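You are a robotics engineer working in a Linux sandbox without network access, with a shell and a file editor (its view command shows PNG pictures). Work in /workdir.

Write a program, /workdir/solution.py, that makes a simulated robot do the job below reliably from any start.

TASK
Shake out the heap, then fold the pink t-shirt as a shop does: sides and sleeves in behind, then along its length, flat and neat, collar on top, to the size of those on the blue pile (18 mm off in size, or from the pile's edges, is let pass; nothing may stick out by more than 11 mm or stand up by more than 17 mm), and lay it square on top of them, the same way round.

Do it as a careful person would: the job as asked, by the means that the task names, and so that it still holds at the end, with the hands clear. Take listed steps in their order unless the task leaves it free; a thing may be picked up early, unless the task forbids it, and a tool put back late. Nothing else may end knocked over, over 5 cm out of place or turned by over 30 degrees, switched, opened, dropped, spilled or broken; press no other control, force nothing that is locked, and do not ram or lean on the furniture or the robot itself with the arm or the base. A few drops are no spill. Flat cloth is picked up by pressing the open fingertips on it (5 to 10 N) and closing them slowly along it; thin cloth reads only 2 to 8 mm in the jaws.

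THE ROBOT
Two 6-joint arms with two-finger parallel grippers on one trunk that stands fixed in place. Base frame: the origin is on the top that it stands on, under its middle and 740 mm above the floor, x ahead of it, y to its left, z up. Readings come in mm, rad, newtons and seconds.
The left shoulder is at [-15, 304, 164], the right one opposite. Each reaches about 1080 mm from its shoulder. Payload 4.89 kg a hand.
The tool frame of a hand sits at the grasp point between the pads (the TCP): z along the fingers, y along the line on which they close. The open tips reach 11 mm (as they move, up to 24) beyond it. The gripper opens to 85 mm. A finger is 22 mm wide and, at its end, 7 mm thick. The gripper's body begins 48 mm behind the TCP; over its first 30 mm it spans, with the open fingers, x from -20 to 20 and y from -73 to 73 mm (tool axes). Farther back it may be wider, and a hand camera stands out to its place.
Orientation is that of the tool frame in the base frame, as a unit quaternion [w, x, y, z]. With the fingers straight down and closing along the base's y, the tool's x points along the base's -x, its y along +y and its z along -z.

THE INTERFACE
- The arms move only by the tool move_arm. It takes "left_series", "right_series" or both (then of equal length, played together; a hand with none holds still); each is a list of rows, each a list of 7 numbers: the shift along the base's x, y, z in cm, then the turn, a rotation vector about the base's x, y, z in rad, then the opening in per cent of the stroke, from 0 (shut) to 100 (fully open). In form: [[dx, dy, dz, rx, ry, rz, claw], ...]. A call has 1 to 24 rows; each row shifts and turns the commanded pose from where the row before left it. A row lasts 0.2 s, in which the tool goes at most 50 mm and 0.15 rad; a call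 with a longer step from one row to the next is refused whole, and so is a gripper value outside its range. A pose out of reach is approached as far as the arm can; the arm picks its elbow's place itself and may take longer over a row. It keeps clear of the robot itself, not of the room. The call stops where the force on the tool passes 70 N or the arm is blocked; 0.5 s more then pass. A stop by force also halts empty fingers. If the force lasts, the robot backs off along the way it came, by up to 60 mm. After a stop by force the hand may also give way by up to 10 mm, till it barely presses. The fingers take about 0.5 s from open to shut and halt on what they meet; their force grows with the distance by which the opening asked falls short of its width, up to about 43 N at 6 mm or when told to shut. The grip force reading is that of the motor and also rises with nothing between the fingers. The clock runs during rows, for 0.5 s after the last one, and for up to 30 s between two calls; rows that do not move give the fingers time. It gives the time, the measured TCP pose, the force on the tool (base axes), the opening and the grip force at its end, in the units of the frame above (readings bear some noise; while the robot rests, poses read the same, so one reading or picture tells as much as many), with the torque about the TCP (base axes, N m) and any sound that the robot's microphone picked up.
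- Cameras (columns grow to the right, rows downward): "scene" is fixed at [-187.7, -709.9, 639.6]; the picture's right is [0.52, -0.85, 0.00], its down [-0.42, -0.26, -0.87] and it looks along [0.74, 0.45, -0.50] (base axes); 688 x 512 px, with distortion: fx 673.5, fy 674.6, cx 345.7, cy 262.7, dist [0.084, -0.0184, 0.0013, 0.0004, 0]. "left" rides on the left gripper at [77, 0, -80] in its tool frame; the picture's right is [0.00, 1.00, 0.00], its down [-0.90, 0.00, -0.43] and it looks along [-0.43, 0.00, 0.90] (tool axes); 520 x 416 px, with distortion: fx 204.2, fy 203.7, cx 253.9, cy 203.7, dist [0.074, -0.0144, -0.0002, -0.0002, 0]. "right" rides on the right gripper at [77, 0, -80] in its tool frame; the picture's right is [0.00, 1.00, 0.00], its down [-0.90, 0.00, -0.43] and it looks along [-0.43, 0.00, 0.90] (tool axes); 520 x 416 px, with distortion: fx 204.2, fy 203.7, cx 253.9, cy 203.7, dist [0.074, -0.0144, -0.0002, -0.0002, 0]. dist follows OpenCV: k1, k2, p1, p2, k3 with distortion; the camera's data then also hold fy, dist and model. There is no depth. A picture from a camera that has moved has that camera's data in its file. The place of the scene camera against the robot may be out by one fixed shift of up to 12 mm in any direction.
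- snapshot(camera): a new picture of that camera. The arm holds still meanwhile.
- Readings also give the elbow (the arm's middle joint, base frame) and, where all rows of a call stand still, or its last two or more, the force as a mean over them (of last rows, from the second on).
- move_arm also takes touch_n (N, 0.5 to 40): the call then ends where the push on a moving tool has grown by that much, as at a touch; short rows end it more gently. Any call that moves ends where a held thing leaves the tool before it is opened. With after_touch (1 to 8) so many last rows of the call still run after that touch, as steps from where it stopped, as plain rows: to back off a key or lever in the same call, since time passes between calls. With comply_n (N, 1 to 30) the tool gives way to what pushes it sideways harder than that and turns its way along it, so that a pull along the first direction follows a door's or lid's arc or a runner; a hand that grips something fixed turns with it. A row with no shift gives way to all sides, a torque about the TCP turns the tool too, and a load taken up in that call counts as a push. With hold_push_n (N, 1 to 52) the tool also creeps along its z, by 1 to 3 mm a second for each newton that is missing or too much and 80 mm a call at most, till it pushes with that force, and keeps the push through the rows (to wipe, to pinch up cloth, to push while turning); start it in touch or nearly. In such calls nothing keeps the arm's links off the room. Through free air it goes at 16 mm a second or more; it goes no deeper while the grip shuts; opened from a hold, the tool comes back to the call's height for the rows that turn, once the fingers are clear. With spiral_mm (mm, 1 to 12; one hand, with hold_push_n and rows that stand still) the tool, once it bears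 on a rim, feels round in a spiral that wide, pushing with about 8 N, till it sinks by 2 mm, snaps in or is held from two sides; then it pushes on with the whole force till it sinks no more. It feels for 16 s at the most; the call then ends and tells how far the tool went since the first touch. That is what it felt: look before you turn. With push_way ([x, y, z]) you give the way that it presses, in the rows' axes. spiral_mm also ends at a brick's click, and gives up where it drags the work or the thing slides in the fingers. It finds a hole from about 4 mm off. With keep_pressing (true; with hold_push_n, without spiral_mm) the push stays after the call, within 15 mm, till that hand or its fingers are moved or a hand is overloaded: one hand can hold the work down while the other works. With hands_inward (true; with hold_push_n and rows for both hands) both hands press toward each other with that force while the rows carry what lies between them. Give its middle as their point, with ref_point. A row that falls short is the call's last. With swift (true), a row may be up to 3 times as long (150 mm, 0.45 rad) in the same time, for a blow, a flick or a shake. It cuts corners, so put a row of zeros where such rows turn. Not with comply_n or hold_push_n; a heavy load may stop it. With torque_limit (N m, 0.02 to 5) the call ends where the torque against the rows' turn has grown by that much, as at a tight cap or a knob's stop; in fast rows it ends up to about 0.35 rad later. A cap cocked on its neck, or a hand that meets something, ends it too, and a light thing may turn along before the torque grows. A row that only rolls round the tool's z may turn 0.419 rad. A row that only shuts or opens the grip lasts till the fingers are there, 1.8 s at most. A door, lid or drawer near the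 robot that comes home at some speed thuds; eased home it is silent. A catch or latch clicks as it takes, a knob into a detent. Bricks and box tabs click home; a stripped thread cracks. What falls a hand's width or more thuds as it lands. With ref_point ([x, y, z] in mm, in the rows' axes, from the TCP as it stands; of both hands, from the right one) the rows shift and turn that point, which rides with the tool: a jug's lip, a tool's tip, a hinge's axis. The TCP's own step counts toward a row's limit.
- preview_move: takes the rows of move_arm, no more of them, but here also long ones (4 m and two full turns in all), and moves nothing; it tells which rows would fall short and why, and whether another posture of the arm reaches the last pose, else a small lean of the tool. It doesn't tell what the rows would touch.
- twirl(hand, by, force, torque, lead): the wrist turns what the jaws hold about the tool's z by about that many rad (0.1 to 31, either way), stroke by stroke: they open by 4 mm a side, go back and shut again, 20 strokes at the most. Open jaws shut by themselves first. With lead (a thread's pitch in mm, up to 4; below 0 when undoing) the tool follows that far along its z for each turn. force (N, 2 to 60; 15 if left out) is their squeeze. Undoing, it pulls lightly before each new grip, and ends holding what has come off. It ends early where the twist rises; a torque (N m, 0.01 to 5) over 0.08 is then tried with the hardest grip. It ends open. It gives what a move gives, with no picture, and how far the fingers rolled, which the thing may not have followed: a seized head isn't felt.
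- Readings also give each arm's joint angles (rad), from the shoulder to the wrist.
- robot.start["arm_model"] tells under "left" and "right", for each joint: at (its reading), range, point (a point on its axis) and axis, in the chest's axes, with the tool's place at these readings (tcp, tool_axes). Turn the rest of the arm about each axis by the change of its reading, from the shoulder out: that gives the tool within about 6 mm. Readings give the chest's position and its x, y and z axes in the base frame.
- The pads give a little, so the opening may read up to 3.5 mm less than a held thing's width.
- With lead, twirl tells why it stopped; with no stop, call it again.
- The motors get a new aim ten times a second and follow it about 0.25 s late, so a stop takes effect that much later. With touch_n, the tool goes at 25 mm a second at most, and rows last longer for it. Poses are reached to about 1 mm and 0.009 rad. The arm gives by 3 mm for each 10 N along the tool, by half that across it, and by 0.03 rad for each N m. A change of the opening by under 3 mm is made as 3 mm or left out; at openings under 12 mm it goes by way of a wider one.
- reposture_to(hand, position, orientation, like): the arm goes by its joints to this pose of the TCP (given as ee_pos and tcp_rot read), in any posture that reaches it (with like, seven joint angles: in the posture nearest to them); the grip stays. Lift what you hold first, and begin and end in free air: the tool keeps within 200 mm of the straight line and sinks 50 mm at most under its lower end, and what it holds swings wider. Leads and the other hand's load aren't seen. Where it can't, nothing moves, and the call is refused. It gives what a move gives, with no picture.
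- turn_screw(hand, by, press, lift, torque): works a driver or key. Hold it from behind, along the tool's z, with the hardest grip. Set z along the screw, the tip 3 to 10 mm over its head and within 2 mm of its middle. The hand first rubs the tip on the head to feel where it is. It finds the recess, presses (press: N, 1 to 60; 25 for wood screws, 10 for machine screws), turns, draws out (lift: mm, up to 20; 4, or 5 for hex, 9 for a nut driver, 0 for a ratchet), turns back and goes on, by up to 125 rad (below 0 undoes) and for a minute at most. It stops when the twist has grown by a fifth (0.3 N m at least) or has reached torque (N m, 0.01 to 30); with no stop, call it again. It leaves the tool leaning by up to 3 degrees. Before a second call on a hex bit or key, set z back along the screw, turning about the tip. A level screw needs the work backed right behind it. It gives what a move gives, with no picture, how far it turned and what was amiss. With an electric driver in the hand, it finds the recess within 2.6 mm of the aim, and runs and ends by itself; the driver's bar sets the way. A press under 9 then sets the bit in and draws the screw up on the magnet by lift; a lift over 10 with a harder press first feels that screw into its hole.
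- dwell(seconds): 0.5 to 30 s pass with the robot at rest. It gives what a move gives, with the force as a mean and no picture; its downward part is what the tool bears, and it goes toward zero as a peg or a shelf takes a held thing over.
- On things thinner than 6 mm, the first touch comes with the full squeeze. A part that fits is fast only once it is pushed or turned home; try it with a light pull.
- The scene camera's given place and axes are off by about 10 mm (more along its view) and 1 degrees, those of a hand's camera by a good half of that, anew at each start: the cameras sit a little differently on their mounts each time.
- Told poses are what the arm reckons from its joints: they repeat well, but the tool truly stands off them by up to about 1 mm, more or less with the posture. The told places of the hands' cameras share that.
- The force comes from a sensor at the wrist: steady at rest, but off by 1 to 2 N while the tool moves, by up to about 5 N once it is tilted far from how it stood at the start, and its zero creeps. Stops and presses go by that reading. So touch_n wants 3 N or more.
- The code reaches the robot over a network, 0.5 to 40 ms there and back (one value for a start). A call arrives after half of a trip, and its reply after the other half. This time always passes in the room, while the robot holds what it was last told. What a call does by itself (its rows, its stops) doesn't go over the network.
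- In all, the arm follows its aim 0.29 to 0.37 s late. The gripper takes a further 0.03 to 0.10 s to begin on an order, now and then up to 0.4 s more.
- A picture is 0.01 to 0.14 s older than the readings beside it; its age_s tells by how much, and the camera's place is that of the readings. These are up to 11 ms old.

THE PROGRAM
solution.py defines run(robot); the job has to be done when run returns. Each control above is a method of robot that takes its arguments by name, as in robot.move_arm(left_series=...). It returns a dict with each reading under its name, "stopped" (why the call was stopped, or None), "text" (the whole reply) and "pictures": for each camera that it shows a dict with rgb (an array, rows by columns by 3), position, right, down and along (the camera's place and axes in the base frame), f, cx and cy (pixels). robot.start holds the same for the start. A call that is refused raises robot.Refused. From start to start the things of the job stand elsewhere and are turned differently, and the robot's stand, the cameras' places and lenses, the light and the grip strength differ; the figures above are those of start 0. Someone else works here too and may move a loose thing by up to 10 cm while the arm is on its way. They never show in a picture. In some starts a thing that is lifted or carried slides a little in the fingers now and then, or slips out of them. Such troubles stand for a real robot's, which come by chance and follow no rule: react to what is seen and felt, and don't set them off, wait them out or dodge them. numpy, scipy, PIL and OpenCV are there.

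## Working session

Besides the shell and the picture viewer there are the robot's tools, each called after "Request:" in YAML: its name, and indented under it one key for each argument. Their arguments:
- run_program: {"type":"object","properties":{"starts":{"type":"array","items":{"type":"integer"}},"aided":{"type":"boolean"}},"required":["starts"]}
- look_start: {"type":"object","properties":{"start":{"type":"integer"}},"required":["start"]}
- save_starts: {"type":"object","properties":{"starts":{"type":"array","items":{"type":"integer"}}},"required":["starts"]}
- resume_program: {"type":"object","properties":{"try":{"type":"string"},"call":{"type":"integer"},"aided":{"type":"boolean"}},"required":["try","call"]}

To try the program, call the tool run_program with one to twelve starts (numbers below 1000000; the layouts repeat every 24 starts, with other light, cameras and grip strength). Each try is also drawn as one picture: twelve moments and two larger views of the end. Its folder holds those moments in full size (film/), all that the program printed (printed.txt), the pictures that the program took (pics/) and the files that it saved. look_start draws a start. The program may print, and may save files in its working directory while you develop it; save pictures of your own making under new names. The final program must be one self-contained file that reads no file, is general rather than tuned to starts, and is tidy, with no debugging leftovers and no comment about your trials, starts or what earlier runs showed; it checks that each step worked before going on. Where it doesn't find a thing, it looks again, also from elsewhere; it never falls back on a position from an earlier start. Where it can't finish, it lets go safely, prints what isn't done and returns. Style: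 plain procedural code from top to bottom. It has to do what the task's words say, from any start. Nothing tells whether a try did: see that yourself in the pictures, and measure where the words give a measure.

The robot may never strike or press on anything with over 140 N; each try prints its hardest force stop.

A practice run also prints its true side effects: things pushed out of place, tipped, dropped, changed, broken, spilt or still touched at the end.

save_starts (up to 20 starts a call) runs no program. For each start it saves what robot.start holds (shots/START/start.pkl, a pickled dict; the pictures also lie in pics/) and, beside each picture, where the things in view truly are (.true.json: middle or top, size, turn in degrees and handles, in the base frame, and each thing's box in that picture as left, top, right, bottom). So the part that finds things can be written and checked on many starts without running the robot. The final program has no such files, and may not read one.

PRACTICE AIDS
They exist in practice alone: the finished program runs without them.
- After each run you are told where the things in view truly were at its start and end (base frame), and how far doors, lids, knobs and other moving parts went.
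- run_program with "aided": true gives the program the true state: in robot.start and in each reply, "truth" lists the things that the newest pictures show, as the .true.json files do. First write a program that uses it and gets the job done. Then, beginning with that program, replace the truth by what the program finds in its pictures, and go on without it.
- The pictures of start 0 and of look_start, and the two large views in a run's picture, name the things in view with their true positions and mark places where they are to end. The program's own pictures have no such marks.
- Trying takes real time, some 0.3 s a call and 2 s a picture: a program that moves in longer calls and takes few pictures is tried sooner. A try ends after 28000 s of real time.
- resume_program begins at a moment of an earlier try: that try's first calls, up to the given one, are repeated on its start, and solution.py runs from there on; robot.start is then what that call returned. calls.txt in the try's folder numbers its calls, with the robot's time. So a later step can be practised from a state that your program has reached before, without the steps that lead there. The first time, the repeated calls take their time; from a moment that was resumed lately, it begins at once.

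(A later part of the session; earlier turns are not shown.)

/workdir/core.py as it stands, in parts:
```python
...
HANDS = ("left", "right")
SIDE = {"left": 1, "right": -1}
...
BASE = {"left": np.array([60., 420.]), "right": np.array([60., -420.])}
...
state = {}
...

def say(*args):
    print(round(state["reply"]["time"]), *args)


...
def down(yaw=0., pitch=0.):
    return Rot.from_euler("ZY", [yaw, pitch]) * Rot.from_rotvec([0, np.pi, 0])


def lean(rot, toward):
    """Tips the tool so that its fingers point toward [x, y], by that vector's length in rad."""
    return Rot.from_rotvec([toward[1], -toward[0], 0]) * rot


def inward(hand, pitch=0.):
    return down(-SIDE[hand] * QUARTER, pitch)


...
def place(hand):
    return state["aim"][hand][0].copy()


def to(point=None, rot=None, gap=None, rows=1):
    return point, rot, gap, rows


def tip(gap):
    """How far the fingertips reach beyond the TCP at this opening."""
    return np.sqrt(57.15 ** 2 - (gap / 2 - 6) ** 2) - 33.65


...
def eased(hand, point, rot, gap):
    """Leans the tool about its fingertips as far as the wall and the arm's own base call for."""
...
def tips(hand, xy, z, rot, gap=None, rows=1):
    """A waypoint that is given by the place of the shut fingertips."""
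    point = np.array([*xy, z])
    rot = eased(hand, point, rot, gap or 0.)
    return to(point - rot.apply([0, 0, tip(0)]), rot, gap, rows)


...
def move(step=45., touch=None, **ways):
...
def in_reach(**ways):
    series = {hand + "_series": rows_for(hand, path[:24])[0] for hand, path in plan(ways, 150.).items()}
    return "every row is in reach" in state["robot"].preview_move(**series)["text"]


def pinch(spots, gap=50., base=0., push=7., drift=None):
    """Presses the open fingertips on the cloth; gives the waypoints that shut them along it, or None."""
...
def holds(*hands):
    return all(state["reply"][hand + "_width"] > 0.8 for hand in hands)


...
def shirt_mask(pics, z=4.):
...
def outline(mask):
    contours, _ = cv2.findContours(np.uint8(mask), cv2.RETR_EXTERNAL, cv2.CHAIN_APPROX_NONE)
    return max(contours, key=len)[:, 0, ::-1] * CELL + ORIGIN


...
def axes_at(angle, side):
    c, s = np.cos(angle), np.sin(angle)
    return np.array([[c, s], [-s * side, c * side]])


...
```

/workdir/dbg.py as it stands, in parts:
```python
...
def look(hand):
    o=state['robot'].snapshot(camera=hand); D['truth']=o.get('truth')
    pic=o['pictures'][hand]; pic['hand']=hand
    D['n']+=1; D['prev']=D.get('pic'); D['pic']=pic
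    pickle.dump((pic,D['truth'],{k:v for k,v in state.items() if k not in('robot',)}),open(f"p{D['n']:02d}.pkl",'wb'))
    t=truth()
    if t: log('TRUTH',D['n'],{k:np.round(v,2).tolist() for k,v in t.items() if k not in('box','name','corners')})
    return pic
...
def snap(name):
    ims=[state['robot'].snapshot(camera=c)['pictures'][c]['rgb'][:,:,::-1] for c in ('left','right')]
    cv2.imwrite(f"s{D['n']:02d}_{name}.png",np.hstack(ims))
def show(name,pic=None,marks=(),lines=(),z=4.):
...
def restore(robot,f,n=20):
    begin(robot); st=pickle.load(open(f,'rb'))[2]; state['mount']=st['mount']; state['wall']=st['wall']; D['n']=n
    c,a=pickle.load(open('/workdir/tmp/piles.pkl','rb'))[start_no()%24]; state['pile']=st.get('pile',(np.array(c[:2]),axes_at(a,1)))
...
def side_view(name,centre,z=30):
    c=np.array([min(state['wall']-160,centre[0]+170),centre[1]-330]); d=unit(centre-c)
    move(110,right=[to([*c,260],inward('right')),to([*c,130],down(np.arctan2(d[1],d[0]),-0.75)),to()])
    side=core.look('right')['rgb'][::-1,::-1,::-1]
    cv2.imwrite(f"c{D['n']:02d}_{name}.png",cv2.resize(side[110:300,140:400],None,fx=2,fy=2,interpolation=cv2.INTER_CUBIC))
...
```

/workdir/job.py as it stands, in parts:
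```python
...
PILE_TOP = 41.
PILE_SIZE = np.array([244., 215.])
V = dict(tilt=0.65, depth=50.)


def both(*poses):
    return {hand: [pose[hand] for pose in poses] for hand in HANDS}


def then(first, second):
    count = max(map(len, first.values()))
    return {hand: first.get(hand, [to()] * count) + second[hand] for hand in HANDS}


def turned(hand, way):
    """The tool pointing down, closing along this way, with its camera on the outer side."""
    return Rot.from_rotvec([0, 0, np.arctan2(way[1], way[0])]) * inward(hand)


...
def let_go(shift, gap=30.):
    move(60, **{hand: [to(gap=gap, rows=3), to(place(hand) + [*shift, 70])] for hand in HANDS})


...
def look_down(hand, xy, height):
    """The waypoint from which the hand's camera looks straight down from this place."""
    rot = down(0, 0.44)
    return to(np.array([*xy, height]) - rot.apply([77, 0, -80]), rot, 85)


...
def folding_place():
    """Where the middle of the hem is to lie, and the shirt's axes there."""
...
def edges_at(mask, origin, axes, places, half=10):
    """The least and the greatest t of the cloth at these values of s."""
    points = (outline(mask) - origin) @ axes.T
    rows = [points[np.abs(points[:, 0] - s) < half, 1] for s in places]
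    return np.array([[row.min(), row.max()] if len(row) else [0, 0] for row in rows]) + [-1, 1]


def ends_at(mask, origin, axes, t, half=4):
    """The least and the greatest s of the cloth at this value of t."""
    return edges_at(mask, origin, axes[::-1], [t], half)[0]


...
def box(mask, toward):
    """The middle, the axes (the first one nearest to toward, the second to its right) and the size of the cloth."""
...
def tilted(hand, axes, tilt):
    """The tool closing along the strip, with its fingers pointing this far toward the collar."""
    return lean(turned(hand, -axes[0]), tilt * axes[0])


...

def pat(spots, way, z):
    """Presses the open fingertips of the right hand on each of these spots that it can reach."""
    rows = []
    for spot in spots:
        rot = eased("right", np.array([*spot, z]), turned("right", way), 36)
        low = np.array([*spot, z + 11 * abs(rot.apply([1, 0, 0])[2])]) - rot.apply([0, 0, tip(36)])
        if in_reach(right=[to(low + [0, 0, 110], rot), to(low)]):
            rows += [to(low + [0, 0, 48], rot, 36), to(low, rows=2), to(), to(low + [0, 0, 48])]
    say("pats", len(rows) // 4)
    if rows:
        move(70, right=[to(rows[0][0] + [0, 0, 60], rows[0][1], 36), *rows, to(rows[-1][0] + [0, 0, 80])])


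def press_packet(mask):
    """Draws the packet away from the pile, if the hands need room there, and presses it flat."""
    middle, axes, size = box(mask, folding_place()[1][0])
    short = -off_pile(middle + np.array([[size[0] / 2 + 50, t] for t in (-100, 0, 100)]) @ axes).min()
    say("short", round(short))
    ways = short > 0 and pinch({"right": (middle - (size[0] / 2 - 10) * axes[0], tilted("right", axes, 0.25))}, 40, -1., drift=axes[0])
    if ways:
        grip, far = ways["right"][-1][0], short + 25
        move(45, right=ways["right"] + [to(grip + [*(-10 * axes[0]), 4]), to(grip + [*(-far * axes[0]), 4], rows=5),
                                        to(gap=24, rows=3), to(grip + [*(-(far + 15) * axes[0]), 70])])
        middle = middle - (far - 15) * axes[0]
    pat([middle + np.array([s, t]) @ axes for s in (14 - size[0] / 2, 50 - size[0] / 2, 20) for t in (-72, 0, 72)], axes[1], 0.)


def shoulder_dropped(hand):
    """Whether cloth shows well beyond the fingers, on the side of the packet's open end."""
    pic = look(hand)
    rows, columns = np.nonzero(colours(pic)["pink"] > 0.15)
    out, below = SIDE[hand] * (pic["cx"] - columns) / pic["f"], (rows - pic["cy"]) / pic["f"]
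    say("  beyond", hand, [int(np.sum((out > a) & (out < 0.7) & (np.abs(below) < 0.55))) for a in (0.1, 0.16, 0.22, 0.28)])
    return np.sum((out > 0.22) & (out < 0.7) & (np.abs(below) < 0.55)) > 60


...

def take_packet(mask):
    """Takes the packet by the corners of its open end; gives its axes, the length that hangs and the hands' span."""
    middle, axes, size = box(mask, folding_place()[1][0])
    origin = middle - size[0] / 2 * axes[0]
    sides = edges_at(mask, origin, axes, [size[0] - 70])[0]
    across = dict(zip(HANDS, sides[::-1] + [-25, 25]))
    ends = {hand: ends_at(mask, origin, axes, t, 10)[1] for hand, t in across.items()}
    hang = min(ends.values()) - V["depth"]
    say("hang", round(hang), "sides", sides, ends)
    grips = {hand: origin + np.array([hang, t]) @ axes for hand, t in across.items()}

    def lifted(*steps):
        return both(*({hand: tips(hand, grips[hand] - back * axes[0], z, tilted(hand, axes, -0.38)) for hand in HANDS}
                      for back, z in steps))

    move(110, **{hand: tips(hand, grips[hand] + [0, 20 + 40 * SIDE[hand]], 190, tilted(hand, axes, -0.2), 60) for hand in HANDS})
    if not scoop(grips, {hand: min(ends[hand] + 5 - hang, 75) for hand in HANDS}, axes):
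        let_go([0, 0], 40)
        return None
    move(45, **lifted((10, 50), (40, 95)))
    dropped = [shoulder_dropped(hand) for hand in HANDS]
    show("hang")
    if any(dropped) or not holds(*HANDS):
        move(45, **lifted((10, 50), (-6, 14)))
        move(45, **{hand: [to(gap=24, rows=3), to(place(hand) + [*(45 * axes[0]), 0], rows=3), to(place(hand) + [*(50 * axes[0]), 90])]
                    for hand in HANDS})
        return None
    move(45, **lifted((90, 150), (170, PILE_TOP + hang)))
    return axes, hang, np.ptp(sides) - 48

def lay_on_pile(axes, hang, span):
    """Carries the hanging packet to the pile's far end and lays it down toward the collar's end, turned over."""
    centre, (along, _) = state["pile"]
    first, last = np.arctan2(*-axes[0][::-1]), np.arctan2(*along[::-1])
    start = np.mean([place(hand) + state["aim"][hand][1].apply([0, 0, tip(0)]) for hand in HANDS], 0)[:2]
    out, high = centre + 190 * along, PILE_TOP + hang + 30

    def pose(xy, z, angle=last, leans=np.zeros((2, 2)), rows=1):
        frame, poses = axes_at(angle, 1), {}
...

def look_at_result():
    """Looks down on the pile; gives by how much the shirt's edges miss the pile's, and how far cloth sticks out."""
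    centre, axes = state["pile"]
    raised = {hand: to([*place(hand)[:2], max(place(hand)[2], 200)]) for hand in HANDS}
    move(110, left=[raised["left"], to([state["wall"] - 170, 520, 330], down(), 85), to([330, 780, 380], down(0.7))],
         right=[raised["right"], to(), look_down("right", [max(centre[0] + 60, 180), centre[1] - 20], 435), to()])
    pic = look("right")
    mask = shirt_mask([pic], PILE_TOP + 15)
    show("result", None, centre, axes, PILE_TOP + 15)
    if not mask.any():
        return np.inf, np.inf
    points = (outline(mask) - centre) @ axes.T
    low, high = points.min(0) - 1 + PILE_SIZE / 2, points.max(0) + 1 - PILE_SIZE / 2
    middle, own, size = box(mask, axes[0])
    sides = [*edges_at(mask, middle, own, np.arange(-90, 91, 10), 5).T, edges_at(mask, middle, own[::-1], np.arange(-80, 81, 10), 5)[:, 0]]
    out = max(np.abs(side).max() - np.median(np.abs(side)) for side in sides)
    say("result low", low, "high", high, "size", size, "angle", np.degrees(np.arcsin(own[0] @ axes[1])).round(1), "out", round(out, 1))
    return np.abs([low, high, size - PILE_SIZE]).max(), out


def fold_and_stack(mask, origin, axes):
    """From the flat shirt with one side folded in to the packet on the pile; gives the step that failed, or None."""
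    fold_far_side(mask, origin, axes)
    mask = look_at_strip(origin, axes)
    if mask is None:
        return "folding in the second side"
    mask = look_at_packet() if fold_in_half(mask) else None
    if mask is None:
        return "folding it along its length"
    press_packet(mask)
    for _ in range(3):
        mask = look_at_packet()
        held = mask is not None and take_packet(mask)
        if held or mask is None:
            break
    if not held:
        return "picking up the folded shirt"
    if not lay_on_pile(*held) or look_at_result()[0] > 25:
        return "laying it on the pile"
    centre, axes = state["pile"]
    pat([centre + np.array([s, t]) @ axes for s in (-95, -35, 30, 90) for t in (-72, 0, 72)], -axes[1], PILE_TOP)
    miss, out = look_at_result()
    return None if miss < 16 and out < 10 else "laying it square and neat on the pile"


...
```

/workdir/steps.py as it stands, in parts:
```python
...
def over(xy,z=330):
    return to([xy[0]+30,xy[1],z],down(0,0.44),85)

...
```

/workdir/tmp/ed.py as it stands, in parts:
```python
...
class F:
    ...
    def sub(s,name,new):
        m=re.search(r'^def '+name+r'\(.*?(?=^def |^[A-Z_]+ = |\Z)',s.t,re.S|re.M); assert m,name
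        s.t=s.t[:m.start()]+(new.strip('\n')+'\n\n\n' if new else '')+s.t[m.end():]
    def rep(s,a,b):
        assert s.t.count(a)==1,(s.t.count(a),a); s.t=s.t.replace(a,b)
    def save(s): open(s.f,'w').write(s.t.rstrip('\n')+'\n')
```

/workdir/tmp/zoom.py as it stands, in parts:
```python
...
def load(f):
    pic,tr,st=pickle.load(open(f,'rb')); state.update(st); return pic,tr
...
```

```bash
cd /workdir; cat dbg.py; echo -------; cat tmp/routeF.py; echo -------; cat tmp/resume_F.py; echo ------; cat solution.py; cat tmp/ed.py
```

```text
import core, os, re, time, pickle, cv2, numpy as np
from core import *
np.set_printoptions(precision=1,suppress=True,linewidth=220)
D={'t0':time.time(),'n':0,'truth':None}
def start_no():
    m=re.search(r'start(\d+)',os.getcwd()); return int(m.group(1)) if m else 0
def log(*a):
    with open('log.txt','a') as f: print(*a,file=f)
def note(o):
    s=f"[{time.time()-D['t0']:.0f}s t={o['time']}]"
    for h in HANDS: s+=f" {h[0].upper()}{np.round(o[h+'_ee_pos']).astype(int)} F{np.array(o[h+'_contact_force'])} w{o[h+'_width']} g{o[h+'_finger_force']}"
    ex=[l for l in o['text'].split('\n') if not l.startswith(('time','left_','right_','chest','left joints allow','right joints allow','stops so far'))]
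    log(s,ex or '')
    if ex: print(o['time'],[e[:150] for e in ex])
core.note=note
def look(hand):
    o=state['robot'].snapshot(camera=hand); D['truth']=o.get('truth')
    pic=o['pictures'][hand]; pic['hand']=hand
    D['n']+=1; D['prev']=D.get('pic'); D['pic']=pic
    pickle.dump((pic,D['truth'],{k:v for k,v in state.items() if k not in('robot',)}),open(f"p{D['n']:02d}.pkl",'wb'))
    t=truth()
    if t: log('TRUTH',D['n'],{k:np.round(v,2).tolist() for k,v in t.items() if k not in('box','name','corners')})
    return pic
core.look=look
def truth():
    for x in D['truth'] or []:
        if x['name'].startswith('pink'): return x
def snap(name):
    ims=[state['robot'].snapshot(camera=c)['pictures'][c]['rgb'][:,:,::-1] for c in ('left','right')]
    cv2.imwrite(f"s{D['n']:02d}_{name}.png",np.hstack(ims))
def show(name,pic=None,marks=(),lines=(),z=4.):
    if name=='hang':
        return cv2.imwrite(f"s{D['n']:02d}_hang.png",np.hstack([p['rgb'][:,:,::-1] for p in (D['prev'],D['pic'])]))
    pic=pic or D['pic']
    if name=='face':
        if truth():
            C,D_=np.array(truth()['own_corners'])[2:,:2]; print('   truly front',bool((C-D_)@lines[1]>0))
        return close_up(name,pic,marks,lines,3,(100,100),0.7)
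    if name in('strip','packet','result'):
        if truth(): print('   top',truth()['top_z'])
        return close_up(name,pic,marks,lines[::-1],z,(140,270)) if name=='strip' else close_up(name,pic,marks,lines,z)
    im=from_above(pic,pic['rgb'][:,:,::-1].copy(),z)
    px=lambda q:(int((q[1]-ORIGIN[1])/CELL),int((q[0]-ORIGIN[0])/CELL))
    for q in marks: cv2.drawMarker(im,px(q),(0,255,255),0,9)
    for l in lines: cv2.polylines(im,[np.array([px(q) for q in l])],True,(0,255,0),1)
    t=truth()
    if t:
        for k,q in zip('ABCDn',t['own_corners']+[t['neck']]): cv2.putText(im,k,(px(q)[0]-4,px(q)[1]+4),0,0.4,(255,255,255),1)
    cv2.putText(im,f"s{start_no()} {name}",(4,im.shape[0]-60),0,0.6,(0,255,255),1)
    cv2.imwrite(f"o{D['n']:02d}_{name}.png",im[30:-45,50:-50])
core.show=show

def restore(robot,f,n=20):
    begin(robot); st=pickle.load(open(f,'rb'))[2]; state['mount']=st['mount']; state['wall']=st['wall']; D['n']=n
    c,a=pickle.load(open('/workdir/tmp/piles.pkl','rb'))[start_no()%24]; state['pile']=st.get('pile',(np.array(c[:2]),axes_at(a,1)))
def close_up(name,pic,centre,axes,z,half=(170,160),res=0.7):
    G=centre+np.stack(np.meshgrid(np.arange(-half[0],half[0],res),np.arange(-half[1],half[1],res),indexing='ij'),-1)@axes
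    im=from_above(pic,pic['rgb'][:,:,::-1].copy(),z,G); px=lambda q:(int((q[1]+half[1])/res),int((q[0]+half[0])/res))
    if name=='result': cv2.rectangle(im,px([-122,-107.5]),px([122,107.5]),(0,255,255),1)
    cv2.putText(im,f"s{start_no()} {name}",(4,im.shape[0]-8),0,0.6,(0,255,255),1)
    cv2.imwrite(f"c{D['n']:02d}_{name}.png",im)
def side_view(name,centre,z=30):
    c=np.array([min(state['wall']-160,centre[0]+170),centre[1]-330]); d=unit(centre-c)
    move(110,right=[to([*c,260],inward('right')),to([*c,130],down(np.arctan2(d[1],d[0]),-0.75)),to()])
    side=core.look('right')['rgb'][::-1,::-1,::-1]
    cv2.imwrite(f"c{D['n']:02d}_{name}.png",cv2.resize(side[110:300,140:400],None,fx=2,fy=2,interpolation=cv2.INTER_CUBIC))
def low_view(name,centre,frm,hand='right',zc=75):
    d=unit(centre-frm); rot=down(np.arctan2(d[1],d[0]),-1.1)
    move(110,**{hand:[to([*place(hand)[:2],max(200,place(hand)[2])]),to([*frm,220],rot,85),to([*frm,zc]),to()]})
    side=core.look(hand)['rgb'][:,:,::-1]
    cv2.imwrite(f"c{D['n']:02d}_{name}.png",side)

def inspect(side=True):
    from job import box
    c,ax=state['pile']
    move(110,left=[to([*place('left')[:2],max(place('left')[2],200)]),to([470,520,330],down(),85),to([330,780,380],down(0.7))],right=[to([*place('right')[:2],max(place('right')[2],200)]),to([max(c[0]+110,220),c[1]-20,330],down(0,0.44),85),to(),to()])
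    pic=core.look('right'); close_up('result',pic,c,ax,58); m,a,size=box(shirt_mask([pic],58.),ax[0]); print('result',(m-c)@ax.T,size,np.degrees(np.arcsin(a[0]@ax[1])).round(1),'top',truth()['top_z'])
    if side: side_view('side',c)
    return pic
-------
def take_by_fold(mask):
    """Takes the packet by the corners of its fold and lifts it; gives its axes, the length that hangs and the hands' span."""
    middle, axes, size = box(mask, folding_place()[1][0])
    origin = middle - size[0] / 2 * axes[0]
    across = dict(zip(HANDS, edges_at(mask, origin, axes, [35])[0, ::-1] + [-28, 28]))
    spots = {hand: origin + np.array([ends_at(mask, origin, axes, t, 10)[0] + 10, t]) @ axes for hand, t in across.items()}
    move(110, **{hand: tips(hand, spots[hand] + [0, 40 * SIDE[hand]], 190, tilted(hand, axes, 0.1), 40) for hand in HANDS})
    closing = pinch({hand: (spots[hand], tilted(hand, axes, 0.25)) for hand in HANDS}, 40, -1., drift=axes[0])
    if not closing:
        return None
    hang = size[0] - 30
    lifts = [{hand: tips(hand, spots[hand] + ahead * axes[0], z, tilted(hand, axes, 0)) for hand in HANDS}
             for ahead, z in ((30, 50), (60, 120), (100, 200), (120, hang + 70))]
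    if not move(45, **then(closing, both(*lifts))) or not holds(*HANDS):
        return None
    return axes, hang, across["left"] - across["right"] + 2


def lay_before_pile(axes, hang, span, end=50.):
    centre, (along, _) = state["pile"]
    first, last = np.arctan2(*-axes[0][::-1]), np.arctan2(*along[::-1])
    start = np.mean([place(hand) for hand in HANDS], 0)[:2]
    out = centre + (end + 260) * along

    def pose(xy, z, angle=last, rows=1):
        frame = axes_at(angle, 1)
        return {hand: tips(hand, xy + SIDE[hand] * span / 2 * frame[1], z, turned(hand, frame[0]), rows=rows) for hand in HANDS}

    if not move(70, **both(*(pose(start + (out - start) * share, hang + 70, first + (last - first) * min(1.3 * share, 1))
                             for share in np.linspace(0, 1, 7)[1:]), pose(out, hang + 15, rows=2))) or not holds(*HANDS):
        return False
    if not move(35, **both(pose(out - 90 * along, hang - 40), pose(centre + (end + 35) * along, PILE_TOP + 36),
                           pose(centre + end * along, PILE_TOP + 17, rows=2))) or not holds(*HANDS):
        return False
    move(45, **{hand: [to(gap=26, rows=3), to(place(hand) + [*(-25 * along), 5], rows=2), to(place(hand) + [*(-20 * along), 90])]
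                for hand in HANDS})
    return True


def park_left():
    move(110, left=[to([*place("left")[:2], 220]), to([state["wall"] - 170, 520, 330], down(), 85), to([330, 760, 330], down(0.7)),
                    to([60, 800, 300], down(1.4)), to([-110, 770, 280])], right=to([*place("right")[:2], 220]))


def look_at_pile(ahead=60, height=400):
    centre, axes = state["pile"]
    move(110, right=[look_down("right", [max(centre[0] + ahead, 180), centre[1] - 20], height), to()])
    return look("right")


def draw_home(mask):
    centre, axes = state["pile"]
    fold = ends_at(mask, centre, axes, 0, 40)[0]
    t = edges_at(mask, centre, axes, [fold + 35])[0].mean()
    fold = ends_at(mask, centre, axes, t, 10)[0]
    say("fold at", fold, t)
    upright = turned("right", axes[0])
    slanted = lean(upright, 0.25 * axes[0])

    def at(u, t, z, rot=upright, gap=None, rows=1):
        return tips("right", centre + np.array([u, t]) @ axes, PILE_TOP + z, rot, gap, rows)

    move(110, right=[at(fold + 70, -60, 140, gap=40), at(fold + 10, t, 80)])
    ways = pinch({"right": (centre + np.array([fold + 10, t]) @ axes, slanted)}, 40, PILE_TOP - 1, drift=axes[0])
    if not ways:
        return False
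    move(25, right=ways["right"] + [at(fold + 20, t, 12, slanted), at(-98, 0, 12), at(-98, 0, 12)])
    done = holds("right")
    snap("drag")
    move(45, right=[to(gap=24, rows=3), at(-120, 0, 14, rows=3), at(-120, 0, 100)])
    return done
-------
import sys
sys.path.insert(0,'/workdir')
from dbg import *
from job import *
import job
from dbg import look, show
exec(open('/workdir/tmp/routeF.py').read())
def report(pic):
    centre, axes = state["pile"]; mask=shirt_mask([pic],PILE_TOP+15); close_up('result',pic,centre+30*axes[0],axes,PILE_TOP+15,(230,160)) if 0 else show("result", pic, centre, axes, PILE_TOP + 15)
    points = (outline(mask) - centre) @ axes.T
    middle, own, size = box(mask, axes[0])
    say("low", points.min(0) - 1 + PILE_SIZE / 2, "high", points.max(0) + 1 - PILE_SIZE / 2, "size", size, "angle", np.degrees(np.arcsin(own[0] @ axes[1])).round(1))
def run(robot):
    restore(robot,'/workdir/runs/035_start11/p22.pkl',40)
    pic=look('right'); mask=shirt_mask([pic],12.)
    held=take_by_fold(mask)
    if not held: return
    print(lay_before_pile(*held))
    park_left(); print(state['reply']['left_elbow'])
    centre, axes = state["pile"]
    pic=look_at_pile(150); close_up('before',pic,centre+100*axes[0],axes,45,(230,160))
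    print(draw_home(shirt_mask([pic],PILE_TOP+8)))
    report(look_at_pile()); side_view('side',centre)
    move(100,right=to([*place('right')[:2],260],inward('right')))
    pat([centre + np.array([s, t]) @ axes for s in (-105,-45,20,85) for t in (-72, 0, 72)], -axes[1], PILE_TOP)
    report(look_at_pile()); side_view('side',centre)
------
import sys, itertools
sys.path.insert(0,'/workdir')
from dbg import *
from job import *
def why(**ways):
    series = {hand + "_series": rows_for(hand, path[:24])[0] for hand, path in plan(ways, 150.).items()}
    t=state["robot"].preview_move(**series)["text"]
    D['text']=t
    if "every row is in reach" in t: return '.'
    m=re.findall(r'short by ([\d.]+)',t); s=max(map(float,m)) if m else -1
    r=re.search(r'row (\d+)',t)
    return ('L' if 'left' in t else '')+('R' if 'right' in t else '')+('b' if 'body' in t else '')+('o' if 'other arm' in t else '')+('s' if 'itself' in t else '')+('j' if 'joint' in t else '')+(r.group(1) if r else '')
def run(robot):
    begin(robot); n=start_no()%24
    state['wall']=543 if n in(9,16,22,23) else 593 if n in(3,5,17,21) else 643
    c,a=pickle.load(open('/workdir/tmp/piles.pkl','rb'))[n]; centre=np.array(c[:2]); axes=axes_at(a,1); state['pile']=centre,axes; along=axes[0]
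    span=160
    def pose(u,z,leans=((0,0),(0,0)),gap=0,ts=(80,-80)):
        P={}
        for hand,(f,s),t in zip(HANDS,leans,ts):
            rot=lean(lean(turned(hand,along),s*axes[1]),-f*along)
            P[hand]=to(np.array([*(centre+u*along+t*axes[1]),z])-rot.apply([0,0,tip(0)]),rot,gap)
        return P
    move(110,left=to([400,330,420],inward('left')),right=to([400,-100,420],inward('right')))
    move(110,**both(pose(230,300)))
    print('start',n,centre,round(np.degrees(a)))

    def test(end,L,ts):
        return why(**both(*(pose(end+u,z,L,g,ts) for u,z,g in((240,275,0),(160,225,0),(80,140,0),(25,80,0),(0,58,0),(-15,62,26),(20,130,26)))))
    if n==1:
        for L in(((-.25,.4),(0,0)),((-.25,.4),(0,.2))):
            print(test(-97,L,(80,-80)),D['text'][:700])
    for end,ts in((-88,(80,-80)),(-88,(62,-80))):
        print(end,ts)
        for R in((0,0),(0,.2),(.3,0),(.3,.2),(.3,.4),(.6,.2)):
            print('  ',R,' | '.join(' '.join(f"{test(end,((f,a),R),ts):5}" for a in(.2,.3,.4,.5,.6)) for f in(-.2,0)))
import re
class F:
    def __init__(s,f): s.f=f; s.t=open(f).read()
    def sub(s,name,new):
        m=re.search(r'^def '+name+r'\(.*?(?=^def |^[A-Z_]+ = |\Z)',s.t,re.S|re.M); assert m,name
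        s.t=s.t[:m.start()]+(new.strip('\n')+'\n\n\n' if new else '')+s.t[m.end():]
    def rep(s,a,b):
        assert s.t.count(a)==1,(s.t.count(a),a); s.t=s.t.replace(a,b)
    def save(s): open(s.f,'w').write(s.t.rstrip('\n')+'\n')
```

```bash
cd /workdir; cat > tmp/t1.py <<'E'
import sys,pickle; sys.path.insert(0,'/workdir')
from job import *
np.set_printoptions(precision=0,suppress=True,linewidth=200)
P=pickle.load(open('tmp/piles.pkl','rb'))
for n in range(24):
    c,a=P[n]; centre=np.array(c[:2]); axes=axes_at(a,1); along=axes[0]
    out=[]
    for hand,t,f,s in (('right',-80,0.3,0.2),('left',80,0,0.4)):
        rot=lean(lean(turned(hand,along),s*axes[1]),-f*along)
        p=np.array([*(centre-110*along+t*axes[1]),58])-rot.apply([0,0,tip(0)])
        out+=[p,p+rot.apply([85,0,-85]),p+rot.apply([0,0,-242])]
    print(n,centre,round(np.degrees(a)),'R tcp,cam,wrist',*out[:3],'L',*out[3:],round(np.linalg.norm(out[5][:2]-BASE['left'])))
E
python3 tmp/t1.py; ls runs/043*/ | head -40
```

```text
0 [201. 184.] 13 R tcp,cam,wrist [119.  78.  80.] [161. -15. 143.] [199.  47. 306.] L [ 78. 228.  79.] [ 68. 272. 191.] [ 99. 137. 302.] 286
1 [205. 218.] -15 R tcp,cam,wrist [ 83. 163.  80.] [ 76.  61. 143.] [139.  98. 306.] L [117. 315.  79.] [129. 359. 191.] [ 93. 224. 302.] 199
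2 [196. 188.] -20 R tcp,cam,wrist [ 70. 144.  80.] [ 54.  43. 143.] [119.  75. 306.] L [117. 292.  79.] [132. 335. 191.] [ 85. 204. 302.] 218
3 [122. 183.] -2 R tcp,cam,wrist [ 16. 102.  80.] [ 32.   1. 143.] [ 84.  52. 306.] L [ 15. 258.  79.] [ 16. 303. 191.] [ 11. 164. 302.] 261
4 [213. 202.] 13 R tcp,cam,wrist [131.  96.  80.] [173.   3. 143.] [211.  65. 306.] L [ 90. 246.  79.] [ 80. 290. 191.] [111. 155. 302.] 270
5 [150. 204.] 3 R tcp,cam,wrist [ 51. 114.  80.] [ 76.  15. 143.] [124.  70. 306.] L [ 36. 269.  79.] [ 34. 314. 191.] [ 41. 175. 302.] 246
6 [219. 204.] 29 R tcp,cam,wrist [170.  80.  80.] [235.   2. 143.] [254.  72. 306.] L [ 88. 213.  79.] [ 66. 252. 191.] [134. 130. 302.] 299
7 [201. 205.] -11 R tcp,cam,wrist [ 83. 142.  80.] [ 84.  40. 143.] [143.  81. 306.] L [107. 296.  79.] [115. 340. 191.] [ 89. 203. 302.] 219
8 [166. 174.] 0 R tcp,cam,wrist [63. 89. 80.] [ 82. -11. 143.] [133.  41. 306.] L [ 56. 245.  79.] [ 56. 290. 191.] [ 56. 151. 302.] 269
9 [ 98. 199.] 13 R tcp,cam,wrist [16. 93. 80.] [ 58.   0. 143.] [ 96.  62. 306.] L [-25. 243.  79.] [-35. 287. 191.] [ -4. 152. 302.] 276
10 [167. 199.] 11 R tcp,cam,wrist [82. 96. 80.] [120.   2. 143.] [160.  62. 306.] L [ 45. 248.  79.] [ 37. 292. 191.] [ 63. 155. 302.] 265
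11 [185. 197.] -20 R tcp,cam,wrist [ 59. 153.  80.] [ 43.  52. 143.] [108.  84. 306.] L [106. 301.  79.] [121. 344. 191.] [ 74. 213. 302.] 208
12 [197. 170.] 12 R tcp,cam,wrist [114.  66.  80.] [154. -28. 143.] [192.  33. 306.] L [ 75. 217.  79.] [ 65. 261. 191.] [ 94. 124. 302.] 298
13 [178. 196.] 13 R tcp,cam,wrist [96. 90. 80.] [138.  -3. 143.] [176.  59. 306.] L [ 55. 240.  79.] [ 45. 284. 191.] [ 76. 149. 302.] 272
14 [212.  79.] 10 R tcp,cam,wrist [125. -22.  80.] [ 162. -118.  143.] [202. -57. 306.] L [ 91. 130.  79.] [ 83. 174. 191.] [108.  37. 302.] 386
15 [205. 191.] 14 R tcp,cam,wrist [125.  84.  80.] [169.  -9. 143.] [205.  54. 306.] L [ 81. 233.  79.] [ 70. 277. 191.] [104. 142. 302.] 282
16 [ 73. 204.] 9 R tcp,cam,wrist [-16. 104.  80.] [ 19.   8. 143.] [ 61.  68. 306.] L [-47. 257.  79.] [-54. 302. 191.] [-32. 164. 302.] 272
17 [159. 204.] 21 R tcp,cam,wrist [93. 88. 80.] [147.   1. 143.] [176.  68. 306.] L [ 31. 231.  79.] [ 15. 273. 191.] [ 65. 143. 302.] 277
18 [216. 155.] 18 R tcp,cam,wrist [144.  43.  80.] [194. -47. 143.] [225.  19. 306.] L [ 89. 189.  79.] [ 75. 231. 191.] [119.  99. 302.] 326
19 [189. 190.] -7 R tcp,cam,wrist [ 76. 119.  80.] [ 83.  17. 143.] [140.  62. 306.] L [ 88. 274.  79.] [ 94. 319. 191.] [ 77. 180. 302.] 240
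20 [184. 205.] 10 R tcp,cam,wrist [ 97. 104.  80.] [134.   8. 143.] [174.  69. 306.] L [ 63. 256.  79.] [ 55. 300. 191.] [ 80. 163. 302.] 258
21 [150. 191.] -6 R tcp,cam,wrist [ 38. 118.  80.] [ 47.  16. 143.] [103.  63. 306.] L [ 48. 273.  79.] [ 53. 318. 191.] [ 38. 179. 302.] 242
22 [ 96. 204.] 3 R tcp,cam,wrist [ -3. 114.  80.] [ 22.  15. 143.] [ 70.  70. 306.] L [-18. 269.  79.] [-20. 314. 191.] [-13. 175. 302.] 256
23 [116. 202.] -5 R tcp,cam,wrist [  6. 127.  80.] [ 17.  25. 143.] [ 71.  73. 306.] L [ 13. 282.  79.] [ 17. 327. 191.] [  4. 188. 302.] 238
c42_before.png
c43_result.png
c44_side.png
c45_result.png
c46_side.png
calls.txt
film
film.png
log.txt
p41.pkl
p42.pkl
p43.pkl
p44.pkl
p45.pkl
p46.pkl
pics
printed.txt
s42_drag.png
solution.py
```

```bash
cd /workdir; for d in runs/045*; do cat $d/printed.txt | cut -c1-150 | grep -v '^[LRo] ' ; done | head -150; ls runs | tail -30; ls
```

```text
start 1 [205. 218.] -15
. every row is in reach
Lb5 left hand would fall short: row 5, 6, 7, 8 (row 5: the arm would meet the robot's body; short by 5.0 mm and 0.0 rad; another posture of the arm re
-88 (80, -80)
   (0, 0) LRbo4 LRbo4 LRo2  LRo2  LRo2  | LRbo4 LRo1  LRo1  LRo2  LRo1 
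   (0, 0.2) Lb4   Lb4   Lb6   Lb6   LRo2  | Lb4   Lb5   Lb6   LRo2  LRo2 
   (0.3, 0) Lb4   Lb4   Lb6   Lb6   .     | Lb4   Lb5   Lb6   LRo2  LRo2 
   (0.3, 0.2) Lb4   Lb4   Lb6   Lb6   .     | Lb4   Lb5   Lb6   .     .    
   (0.3, 0.4) Lb5   Lb5   Lb6   Lb6   .     | Lb5   Lb6   Lb7   .     .    
   (0.6, 0.2) Lb5   Lb5   Lb6   Lb6   .     | Lb5   Lb6   Lb7   .     .    
-88 (62, -80)
   (0, 0) Lb4   LRbo5 LRo2  LRo2  LRo1  | Lb4   LRo1  LRo1  LRo2  LRo1 
   (0, 0.2) Lb4   Lb5   Lb6   LRo2  LRo2  | Lb4   Lb5   LRo5  LRo2  LRo2 
   (0.3, 0) Lb4   Lb5   Lb6   .     .     | Lb4   Lb5   .     LRo2  LRo2 
   (0.3, 0.2) Lb4   Lb5   Lb6   .     .     | Lb4   Lb5   .     .     LRo2 
   (0.3, 0.4) Lb5   Lb6   Lb6   .     .     | Lb5   Lb6   .     .     .    
   (0.6, 0.2) Lb5   Lb6   Lb6   .     .     | Lb5   Lb6   .     .     .    
start 11 [185. 197.] -20
-88 (80, -80)
   (0, 0) Lb4   LRbo5 LRo2  LRo2  LRo2  | Lb4   LRo1  LRo1  LRo2  LRo1 
   (0, 0.2) Lb4   Lb5   Lb6   .     LRo2  | Lb4   Lb5   .     LRo2  LRo2 
   (0.3, 0) Lb4   Lb5   Lb6   .     .     | Lb4   Lb5   .     LRo2  LRo2 
   (0.3, 0.2) Lb4   Lb5   Lb6   .     .     | Lb4   Lb5   .     .     .    
   (0.3, 0.4) Lb5   Lb6   Lb6   .     .     | Lb5   Lb6   .     .     .    
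   (0.6, 0.2) Lb5   Lb6   Lb6   .     .     | Lb5   Lb6   .     .     .    
-88 (62, -80)
   (0, 0) Lb4   LRbo5 LRo2  LRo2  LRo1  | Lb5   LRo1  LRo1  LRo2  LRo1 
   (0, 0.2) Lb4   Lb5   .     LRo2  LRo2  | Lb5   Lb6   LRo4  LRo2  LRo2 
   (0.3, 0) Lb4   Lb5   .     .     .     | Lb5   Lb6   .     LRo2  LRo2 
   (0.3, 0.2) Lb4   Lb5   .     .     .     | Lb5   Lb6   .     .     LRo2 
   (0.3, 0.4) Lb5   Lb6   .     .     .     | Lb6   Lb7   .     .     .    
   (0.6, 0.2) Lb5   Lb6   .     .     .     | Lb6   Lb7   .     .     .    
start 16 [ 73. 204.] 9
-88 (80, -80)
   (0, 0) LRb4  Rb5   LRo2  LRo2  LRo2  | LRb3  LRbo1 LRbo1 LRbo2 LRbo1
   (0, 0.2) LRb4  Rb5   Rb6   Rb6   LRo2  | LRb3  LRb4  Rb5   LRbo2 LRbo2
   (0.3, 0) Lb4   .     .     Lo7   LRo5  | Lb3   Lb4   .     LRo2  LRo2 
   (0.3, 0.2) Lb4   .     .     .     .     | Lb3   Lb4   .     .     .    
   (0.3, 0.4) Lb5   .     .     .     .     | Lb4   Lb5   .     .     .    
   (0.6, 0.2) Lb5   .     .     .     .     | Lb4   Lb5   .     .     .    
-88 (62, -80)
   (0, 0) Rb5   LRo1  LRo2  LRo2  LRbo1 | LRb4  LRbo1 LRbo1 LRbo2 LRbo1
   (0, 0.2) Rb5   Rb5   Rb6   LRo2  LRbo2 | LRb4  Rb5   LRbo5 LRbo2 LRbo2
   (0.3, 0) .     .     .     LRo5  LRo2  | Lb4   .     LRo1  LRo2  LRo2 
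   (0.3, 0.2) .     .     .     .     .     | Lb4   .     .     .     LRo2 
   (0.3, 0.4) .     .     .     .     .     | Lb5   .     .     .     .    
   (0.6, 0.2) .     .     .     .     .     | Lb5   .     .     .     .    
start 22 [ 96. 204.] 3
-88 (80, -80)
   (0, 0) LRb4  LRb5  LRo3  LRo2  LRo2  | LRb3  LRbo1 LRbo1 LRbo2 LRbo1
   (0, 0.2) LRb4  LRb5  Rb6   Rb6   LRo2  | LRb3  LRb4  LRb5  LRbo2 LRbo2
   (0.3, 0) Lb4   Lb5   .     .     LRo6  | Lb3   Lb4   Lb5   LRo2  LRo2 
   (0.3, 0.2) Lb4   Lb5   .     .     .     | Lb3   Lb4   Lb5   .     .    
   (0.3, 0.4) Lb5   Lb6   .     .     .     | Lb4   Lb5   Lb6   .     .    
   (0.6, 0.2) Lb5   Lb6   .     .     .     | Lb4   Lb5   Lb6   .     .    
-88 (62, -80)
   (0, 0) Rb5   LRo2  .     LRo2  LRbo1 | LRb4  LRbo1 LRbo1 LRbo2 LRbo1
   (0, 0.2) Rb5   Rb5   Rb6   LRo2  LRbo2 | LRb4  LRb5  Rb5   LRbo2 LRbo2
   (0.3, 0) .     .     .     Lo7   LRo5  | Lb4   Lb5   LRo1  LRo2  LRo2 
   (0.3, 0.2) .     .     .     .     .     | Lb4   Lb5   .     .     LRo2 
   (0.3, 0.4) .     .     .     .     .     | Lb5   Lb6   .     .     .    
   (0.6, 0.2) .     .     .     .     .     | Lb5   Lb6   .     .     .    
start 7 [201. 205.] -11
-88 (80, -80)
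   (0, 0) Lb4   Lb5   LRbo7 LRo2  LRo2  | Lb4   LRo1  LRo1  LRo2  LRo1 
   (0, 0.2) Lb4   Lb5   Lb7   .     LRo2  | Lb4   Lb5   .     LRo2  LRo2 
   (0.3, 0) Lb4   Lb5   Lb7   .     .     | Lb4   Lb5   .     LRo2  LRo2 
   (0.3, 0.2) Lb4   Lb5   Lb7   .     .     | Lb4   Lb5   .     .     .    
   (0.3, 0.4) Lb5   Lb6   Lb7   .     .     | Lb5   Lb6   .     .     .    
   (0.6, 0.2) Lb5   Lb6   Lb7   .     .     | Lb5   Lb6   .     .     .    
-88 (62, -80)
   (0, 0) Lb5   LRbo6 LRo2  LRo2  LRo1  | Lb5   LRo1  LRo1  LRo2  .    
   (0, 0.2) Lb5   Lb6   .     LRo2  LRo2  | Lb5   Lb6   .     LRo2  LRo2 
   (0.3, 0) Lb5   Lb6   .     .     .     | Lb5   Lb6   .     LRo2  LRo2 
   (0.3, 0.2) Lb5   Lb6   .     .     .     | Lb5   Lb6   .     .     LRo2 
   (0.3, 0.4) Lb6   Lb7   .     .     .     | Lb6   .     .     .     .    
   (0.6, 0.2) Lb6   Lb7   .     .     .     | Lb6   .     .     .     .    
038_start11
039_start11
040_start11
040_start16
040_start2
040_start22
040_start23
040_start3
040_start6
040_start9
041_start11
042_start11
043_start11
044_start0
044_start1
044_start11
044_start16
044_start17
044_start2
044_start22
044_start23
044_start3
044_start6
044_start8
044_start9
045_start1
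045_start11
045_start16
045_start22
045_start7
__pycache__
core.py
dbg.py
dev.py
job.py
pics
runs
shots
solution.py
start0
steps.py
tmp
```

Request:
look_start:
  start: 22

```text
time: 0.0
left_ee_pos: [385.5, -49.1, 316.8]
left_tcp_rot: [0.0, 0.0, 1.0, -0.001]
left_contact_force: [0.0, 0.0, 0.0]
left_torque: [0.0, 0.0, 0.0]
left_width: 85.3
left_finger_force: 0.1
left_joint angles: [0.728, 0.15, 0.0, 1.485, 1.637, 1.571, 0.728]
left_elbow: [103.0, 372.9, 584.0]
right_ee_pos: [442.0, -486.6, 301.0]
right_tcp_rot: [0.001, 0.0, 1.0, 0.001]
right_contact_force: [0.0, 0.0, 0.0]
right_torque: [0.0, 0.0, 0.0]
right_width: 85.3
right_finger_force: 0.1
right_joint angles: [-0.527, -0.305, 0.0, 1.944, 1.639, 1.569, -0.529]
right_elbow: [-47.0, -350.0, 569.0]
chest position: [-0.0, -0.0, 164.1]
chest axes: [[1.0, 0.0004, 0.0], [-0.0004, 1.0, 0.0], [0.0, 0.0, 1.0]]
pictures: runs/046_start22/pics/000_scene.png, runs/046_start22/pics/000_right.png, runs/046_start22/pics/000_left.png
```

View /workdir/runs/046_start22/pics/000_scene.png

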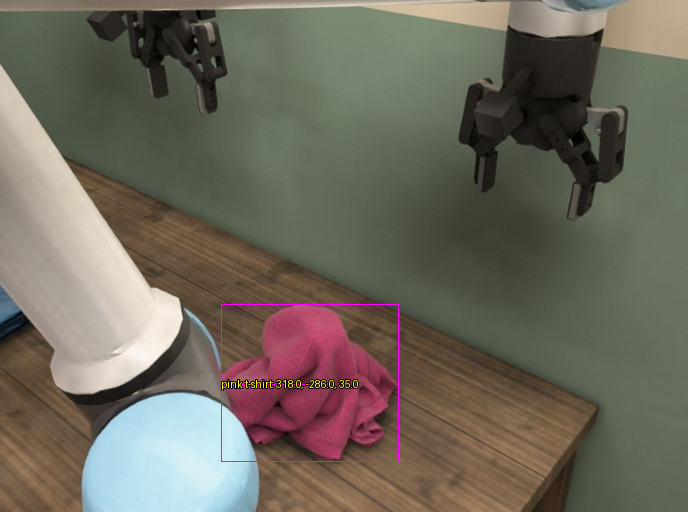

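```bash
cd /workdir; cat > tmp/e1.py <<'E'
import sys; sys.path.insert(0,'tmp')
from ed import F
f=F('job.py')
for n in ('shoulder_dropped','scoop','stroke'): f.sub(n,'')
f.rep('V = dict(tilt=0.65, depth=50.)\n','')
f.sub('take_packet','''
def take_packet(mask):
    """Lifts the packet by the corners of its fold; gives its axes, its length and the hands' span, or None."""
    middle, axes, size = box(mask, folding_place()[1][0])
    origin = middle - size[0] / 2 * axes[0]
    across = dict(zip(HANDS, edges_at(mask, origin, axes, [35])[0, ::-1] + [-28, 28]))
    spots = {hand: origin + np.array([ends_at(mask, origin, axes, t, 10)[0] + 10, t]) @ axes for hand, t in across.items()}

    def lifted(*steps):
        return both(*({hand: tips(hand, spots[hand] + ahead * axes[0], z, tilted(hand, axes, 0)) for hand in HANDS}
                      for ahead, z in steps))

    move(110, **{hand: tips(hand, spots[hand] + [0, 40 * SIDE[hand]], 190, tilted(hand, axes, 0.1), 40) for hand in HANDS})
    closing = pinch({hand: (spots[hand], tilted(hand, axes, 0.25)) for hand in HANDS}, 40, -1., drift=axes[0])
    if closing and move(45, **then(closing, lifted((28, 30)))) and holds(*HANDS):
        move(45, **lifted((60, 120), (100, 200), (120, size[0] + 50)))
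        return axes, size[0], across["left"] - across["right"] + 2
    move(45, **lifted((18, 10)))
    let_go(-25 * axes[0], 26)
    return None
''')
f.sub('lay_on_pile','''
def lay_on_pile(axes, length, span):
    """Lets the packet's open end down at the pile's collar end and lays the fold back from there, which turns it over."""
    centre, (along, _) = state["pile"]
    first, last = np.arctan2(*-axes[0][::-1]), np.arctan2(*along[::-1])
    start = np.mean([place(hand) for hand in HANDS], 0)[:2]
    hang, end = length - 29, 29 - length / 2
    out = centre + (end + hang + 30) * along

    def pose(xy, z, angle=last, leans=np.zeros((2, 2)), gap=None, rows=1):
        frame, poses = axes_at(angle, 1), {}
        for hand, toward in zip(HANDS, leans):
            rot = lean(turned(hand, frame[0]), toward @ frame)
            point = np.array([*(xy + SIDE[hand] * span / 2 * frame[1]), PILE_TOP + z])
            poses[hand] = to(point - rot.apply([0, 0, tip(0)]), rot, gap, rows)
        return poses

    def down_at(u, z, leans, gap=None, rows=1):
        return pose(centre + (end + u) * along, z, last, leans, gap, rows)

    carry = [pose(start + (out - start) * share, hang + 40, first + (last - first) * min(1.3 * share, 1))
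             for share in np.linspace(0, 1, 7)[1:]]
    if not move(70, **both(*carry, pose(out, hang + 8, rows=3))) or not holds(*HANDS):
        return False
    for aside in np.arange(0, 0.81, 0.1):
        leans = np.array([[0.2, aside], [-0.3, np.clip(aside - 0.3, 0, 0.1)]])
        laying = [down_at(hang - 25, hang - 22, 0.3 * leans), down_at(hang - 110, hang - 75, 0.7 * leans),
                  down_at(38, 75, leans), down_at(10, 35, leans), down_at(0, 17, leans, rows=2)]
        leaving = [down_at(0, 17, leans, 26, 3), down_at(-20, 22, leans, rows=2), down_at(0, 70, leans), down_at(110, 130, leans)]
        if in_reach(**both(*laying, down_at(-28, 22, leans, 26), *leaving[2:])):
            break
    say("lay leans", leans.tolist())
    done = move(35, **both(*laying)) and holds(*HANDS)
    snap("laid")
    move(45, **both(*leaving))
    return done


def park_left():
    """Swings the left arm out, which clears the pile for the right one."""
    move(110, left=[to([*place("left")[:2] + [100, 0], 240]), to([state["wall"] - 170, 520, 330], down(), 85),
                    to([330, 760, 330], down(0.7)), to([60, 800, 300], down(1.4)), to([-110, 770, 280])],
         right=to([*place("right")[:2] + [100, -40], 240]))
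''')
f.sub('look_at_result','''
def look_at_result():
    """Looks down on the pile; gives by how much the shirt's edges miss the pile's, and how far cloth sticks out."""
    centre, axes = state["pile"]
    move(110, right=[look_down("right", [max(centre[0] + 60, 180), centre[1] - 20], 400), to()])
    pic = look("right")
    mask = shirt_mask([pic], PILE_TOP + 15)
    show("result", None, centre, axes, PILE_TOP + 15)
    if not mask.any():
        return np.inf, np.inf
    points = (outline(mask) - centre) @ axes.T
    low, high = points.min(0) - 1 + PILE_SIZE / 2, points.max(0) + 1 - PILE_SIZE / 2
    middle, own, size = box(mask, axes[0])
    sides = [*edges_at(mask, middle, own, np.arange(-90, 91, 10), 5).T, edges_at(mask, middle, own[::-1], np.arange(-80, 81, 10), 5)[:, 0]]
    out = max(np.abs(side).max() - np.median(np.abs(side)) for side in sides)
    say("result low", low, "high", high, "size", size, "angle", np.degrees(np.arcsin(own[0] @ axes[1])).round(1), "out", round(out, 1))
    return np.abs([low, high, size - PILE_SIZE]).max(), out
''')
f.sub('pat','''
def pat(spots, way, z):
    """Presses the open fingertips of the right hand on each of these spots that it can reach."""
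    rows = []
    for spot in spots:
        for toward in ([0, 0], [-0.25, 0], [0, 0.25], [-0.25, 0.25]):
            rot = eased("right", np.array([*spot, z]), lean(turned("right", way), toward), 36)
            rise = np.abs(rot.as_matrix()[2, :2]) @ [11, 22]
            low = np.array([*spot, z + rise]) - rot.apply([0, 0, tip(36)])
            if in_reach(right=[to(low + [0, 0, 60], rot), to(low)]):
                rows += [to(low + [0, 0, 48], rot, 36), to(low, rows=2), to(), to(low + [0, 0, 48])]
                break
    say("pats", len(rows) // 4)
    if rows:
        move(70, right=[to(rows[0][0] + [0, 0, 60], rows[0][1], 36), *rows, to(rows[-1][0] + [0, 0, 80])])
''')
f.sub('press_packet','''
def press_packet(mask):
    middle, axes, size = box(mask, folding_place()[1][0])
    pat([middle + np.array([s, t]) @ axes for s in (14 - size[0] / 2, 50 - size[0] / 2, 20) for t in (-72, 0, 72)], axes[1], 0.)
''')
f.rep('''    if not lay_on_pile(*held) or look_at_result()[0] > 25:
        return "laying it on the pile"
''','''    if not lay_on_pile(*held):
        return "laying it on the pile"
    park_left()
    if look_at_result()[0] > 25:
        return "laying it on the pile"
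''')
f.rep('for s in (-95, -35, 30, 90) for t','for s in (85, 20, -45, -105) for t')
f.save()
c=F('core.py')
c.rep('''def say(''','''def snap(name):
    pass


def say(''')
c.save()
d=F('dbg.py'); d.rep("def show(name","core.snap=snap\ndef show(name"); d.save()
E
python3 tmp/e1.py; cat > solution.py <<'E'
import sys
sys.path.insert(0,'/workdir')
from dbg import *
from job import *
import job
def run(robot):
    restore(robot,'/workdir/runs/035_start11/p22.pkl',40)
    pic=look('right'); mask=shirt_mask([pic],12.)
    held=take_packet(mask)
    if not held: return
    print(held[1:],lay_on_pile(*held))
    park_left()
    centre, axes = state["pile"]
    look_at_result(); side_view('side',centre)
    move(100,right=to([*place('right')[:2],260],inward('right')))
    pat([centre + np.array([s, t]) @ axes for s in (85, 20, -45, -105) for t in (-72, 0, 72)], -axes[1], PILE_TOP)
    look_at_result(); side_view('side',centre)
E
cp solution.py tmp/resume_G.py; python3 -c "
import solution, job; print(job.snap, job.show, job.look)"
```

```text
<function snap at 0x7f532da489a0> <function show at 0x7f533abf8b80> <function look at 0x7f5347e953a0>
```

Request:
resume_program:
  try: "035_start11"
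  call: 96
  aided: true

```text
start 11: the program ran to its end; ended at 258 s after 48 calls; force stops 0; side effects: none; picture: runs/047_start11/film.png
truly, at the start (base frame, mm): pink t-shirt middle [415.0, -355.0, 35.0], its own corners (two of the hem, then the upper outer ends) [[340.0, -383.0, 2.0], [402.0, -336.0, 1.0], [470.0, -439.0, 1.0], [330.0, -312.0, 3.0]], the middle of its top edge [521.0, -366.0, 2.0], 18% lying open
truly, at the end (base frame, mm): pink t-shirt middle [176.0, 198.0, 52.0], its own corners (two of the hem, then the upper outer ends) [[304.0, 240.0, 47.0], [251.0, 98.0, 43.0], [234.0, 225.0, 51.0], [208.0, 162.0, 47.0]], the middle of its top edge [290.0, 131.0, 41.0], 31% lying open; folded blue t-shirt middle [185.0, 197.0, 31.0], turned -110.0 degrees; folded blue t-shirt middle [195.0, 199.0, 10.0], turned -113.0 degrees
217 lay leans [[0.2, 0.6000000000000001], [-0.3, 0.1]]
(np.float64(246.39706829171791), np.float64(160.01498037407367)) True
   top 79.0
230 result low [ -6.6 -13.2] high [11.4  3.5] size [259.4 232.3] angle -1.8 out 5.6
234 pats 11
   top 75.0
255 result low [ -6.5 -13.7] high [12.1  3.6] size [259.4 232.3] angle -1.8 out 4.1
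```

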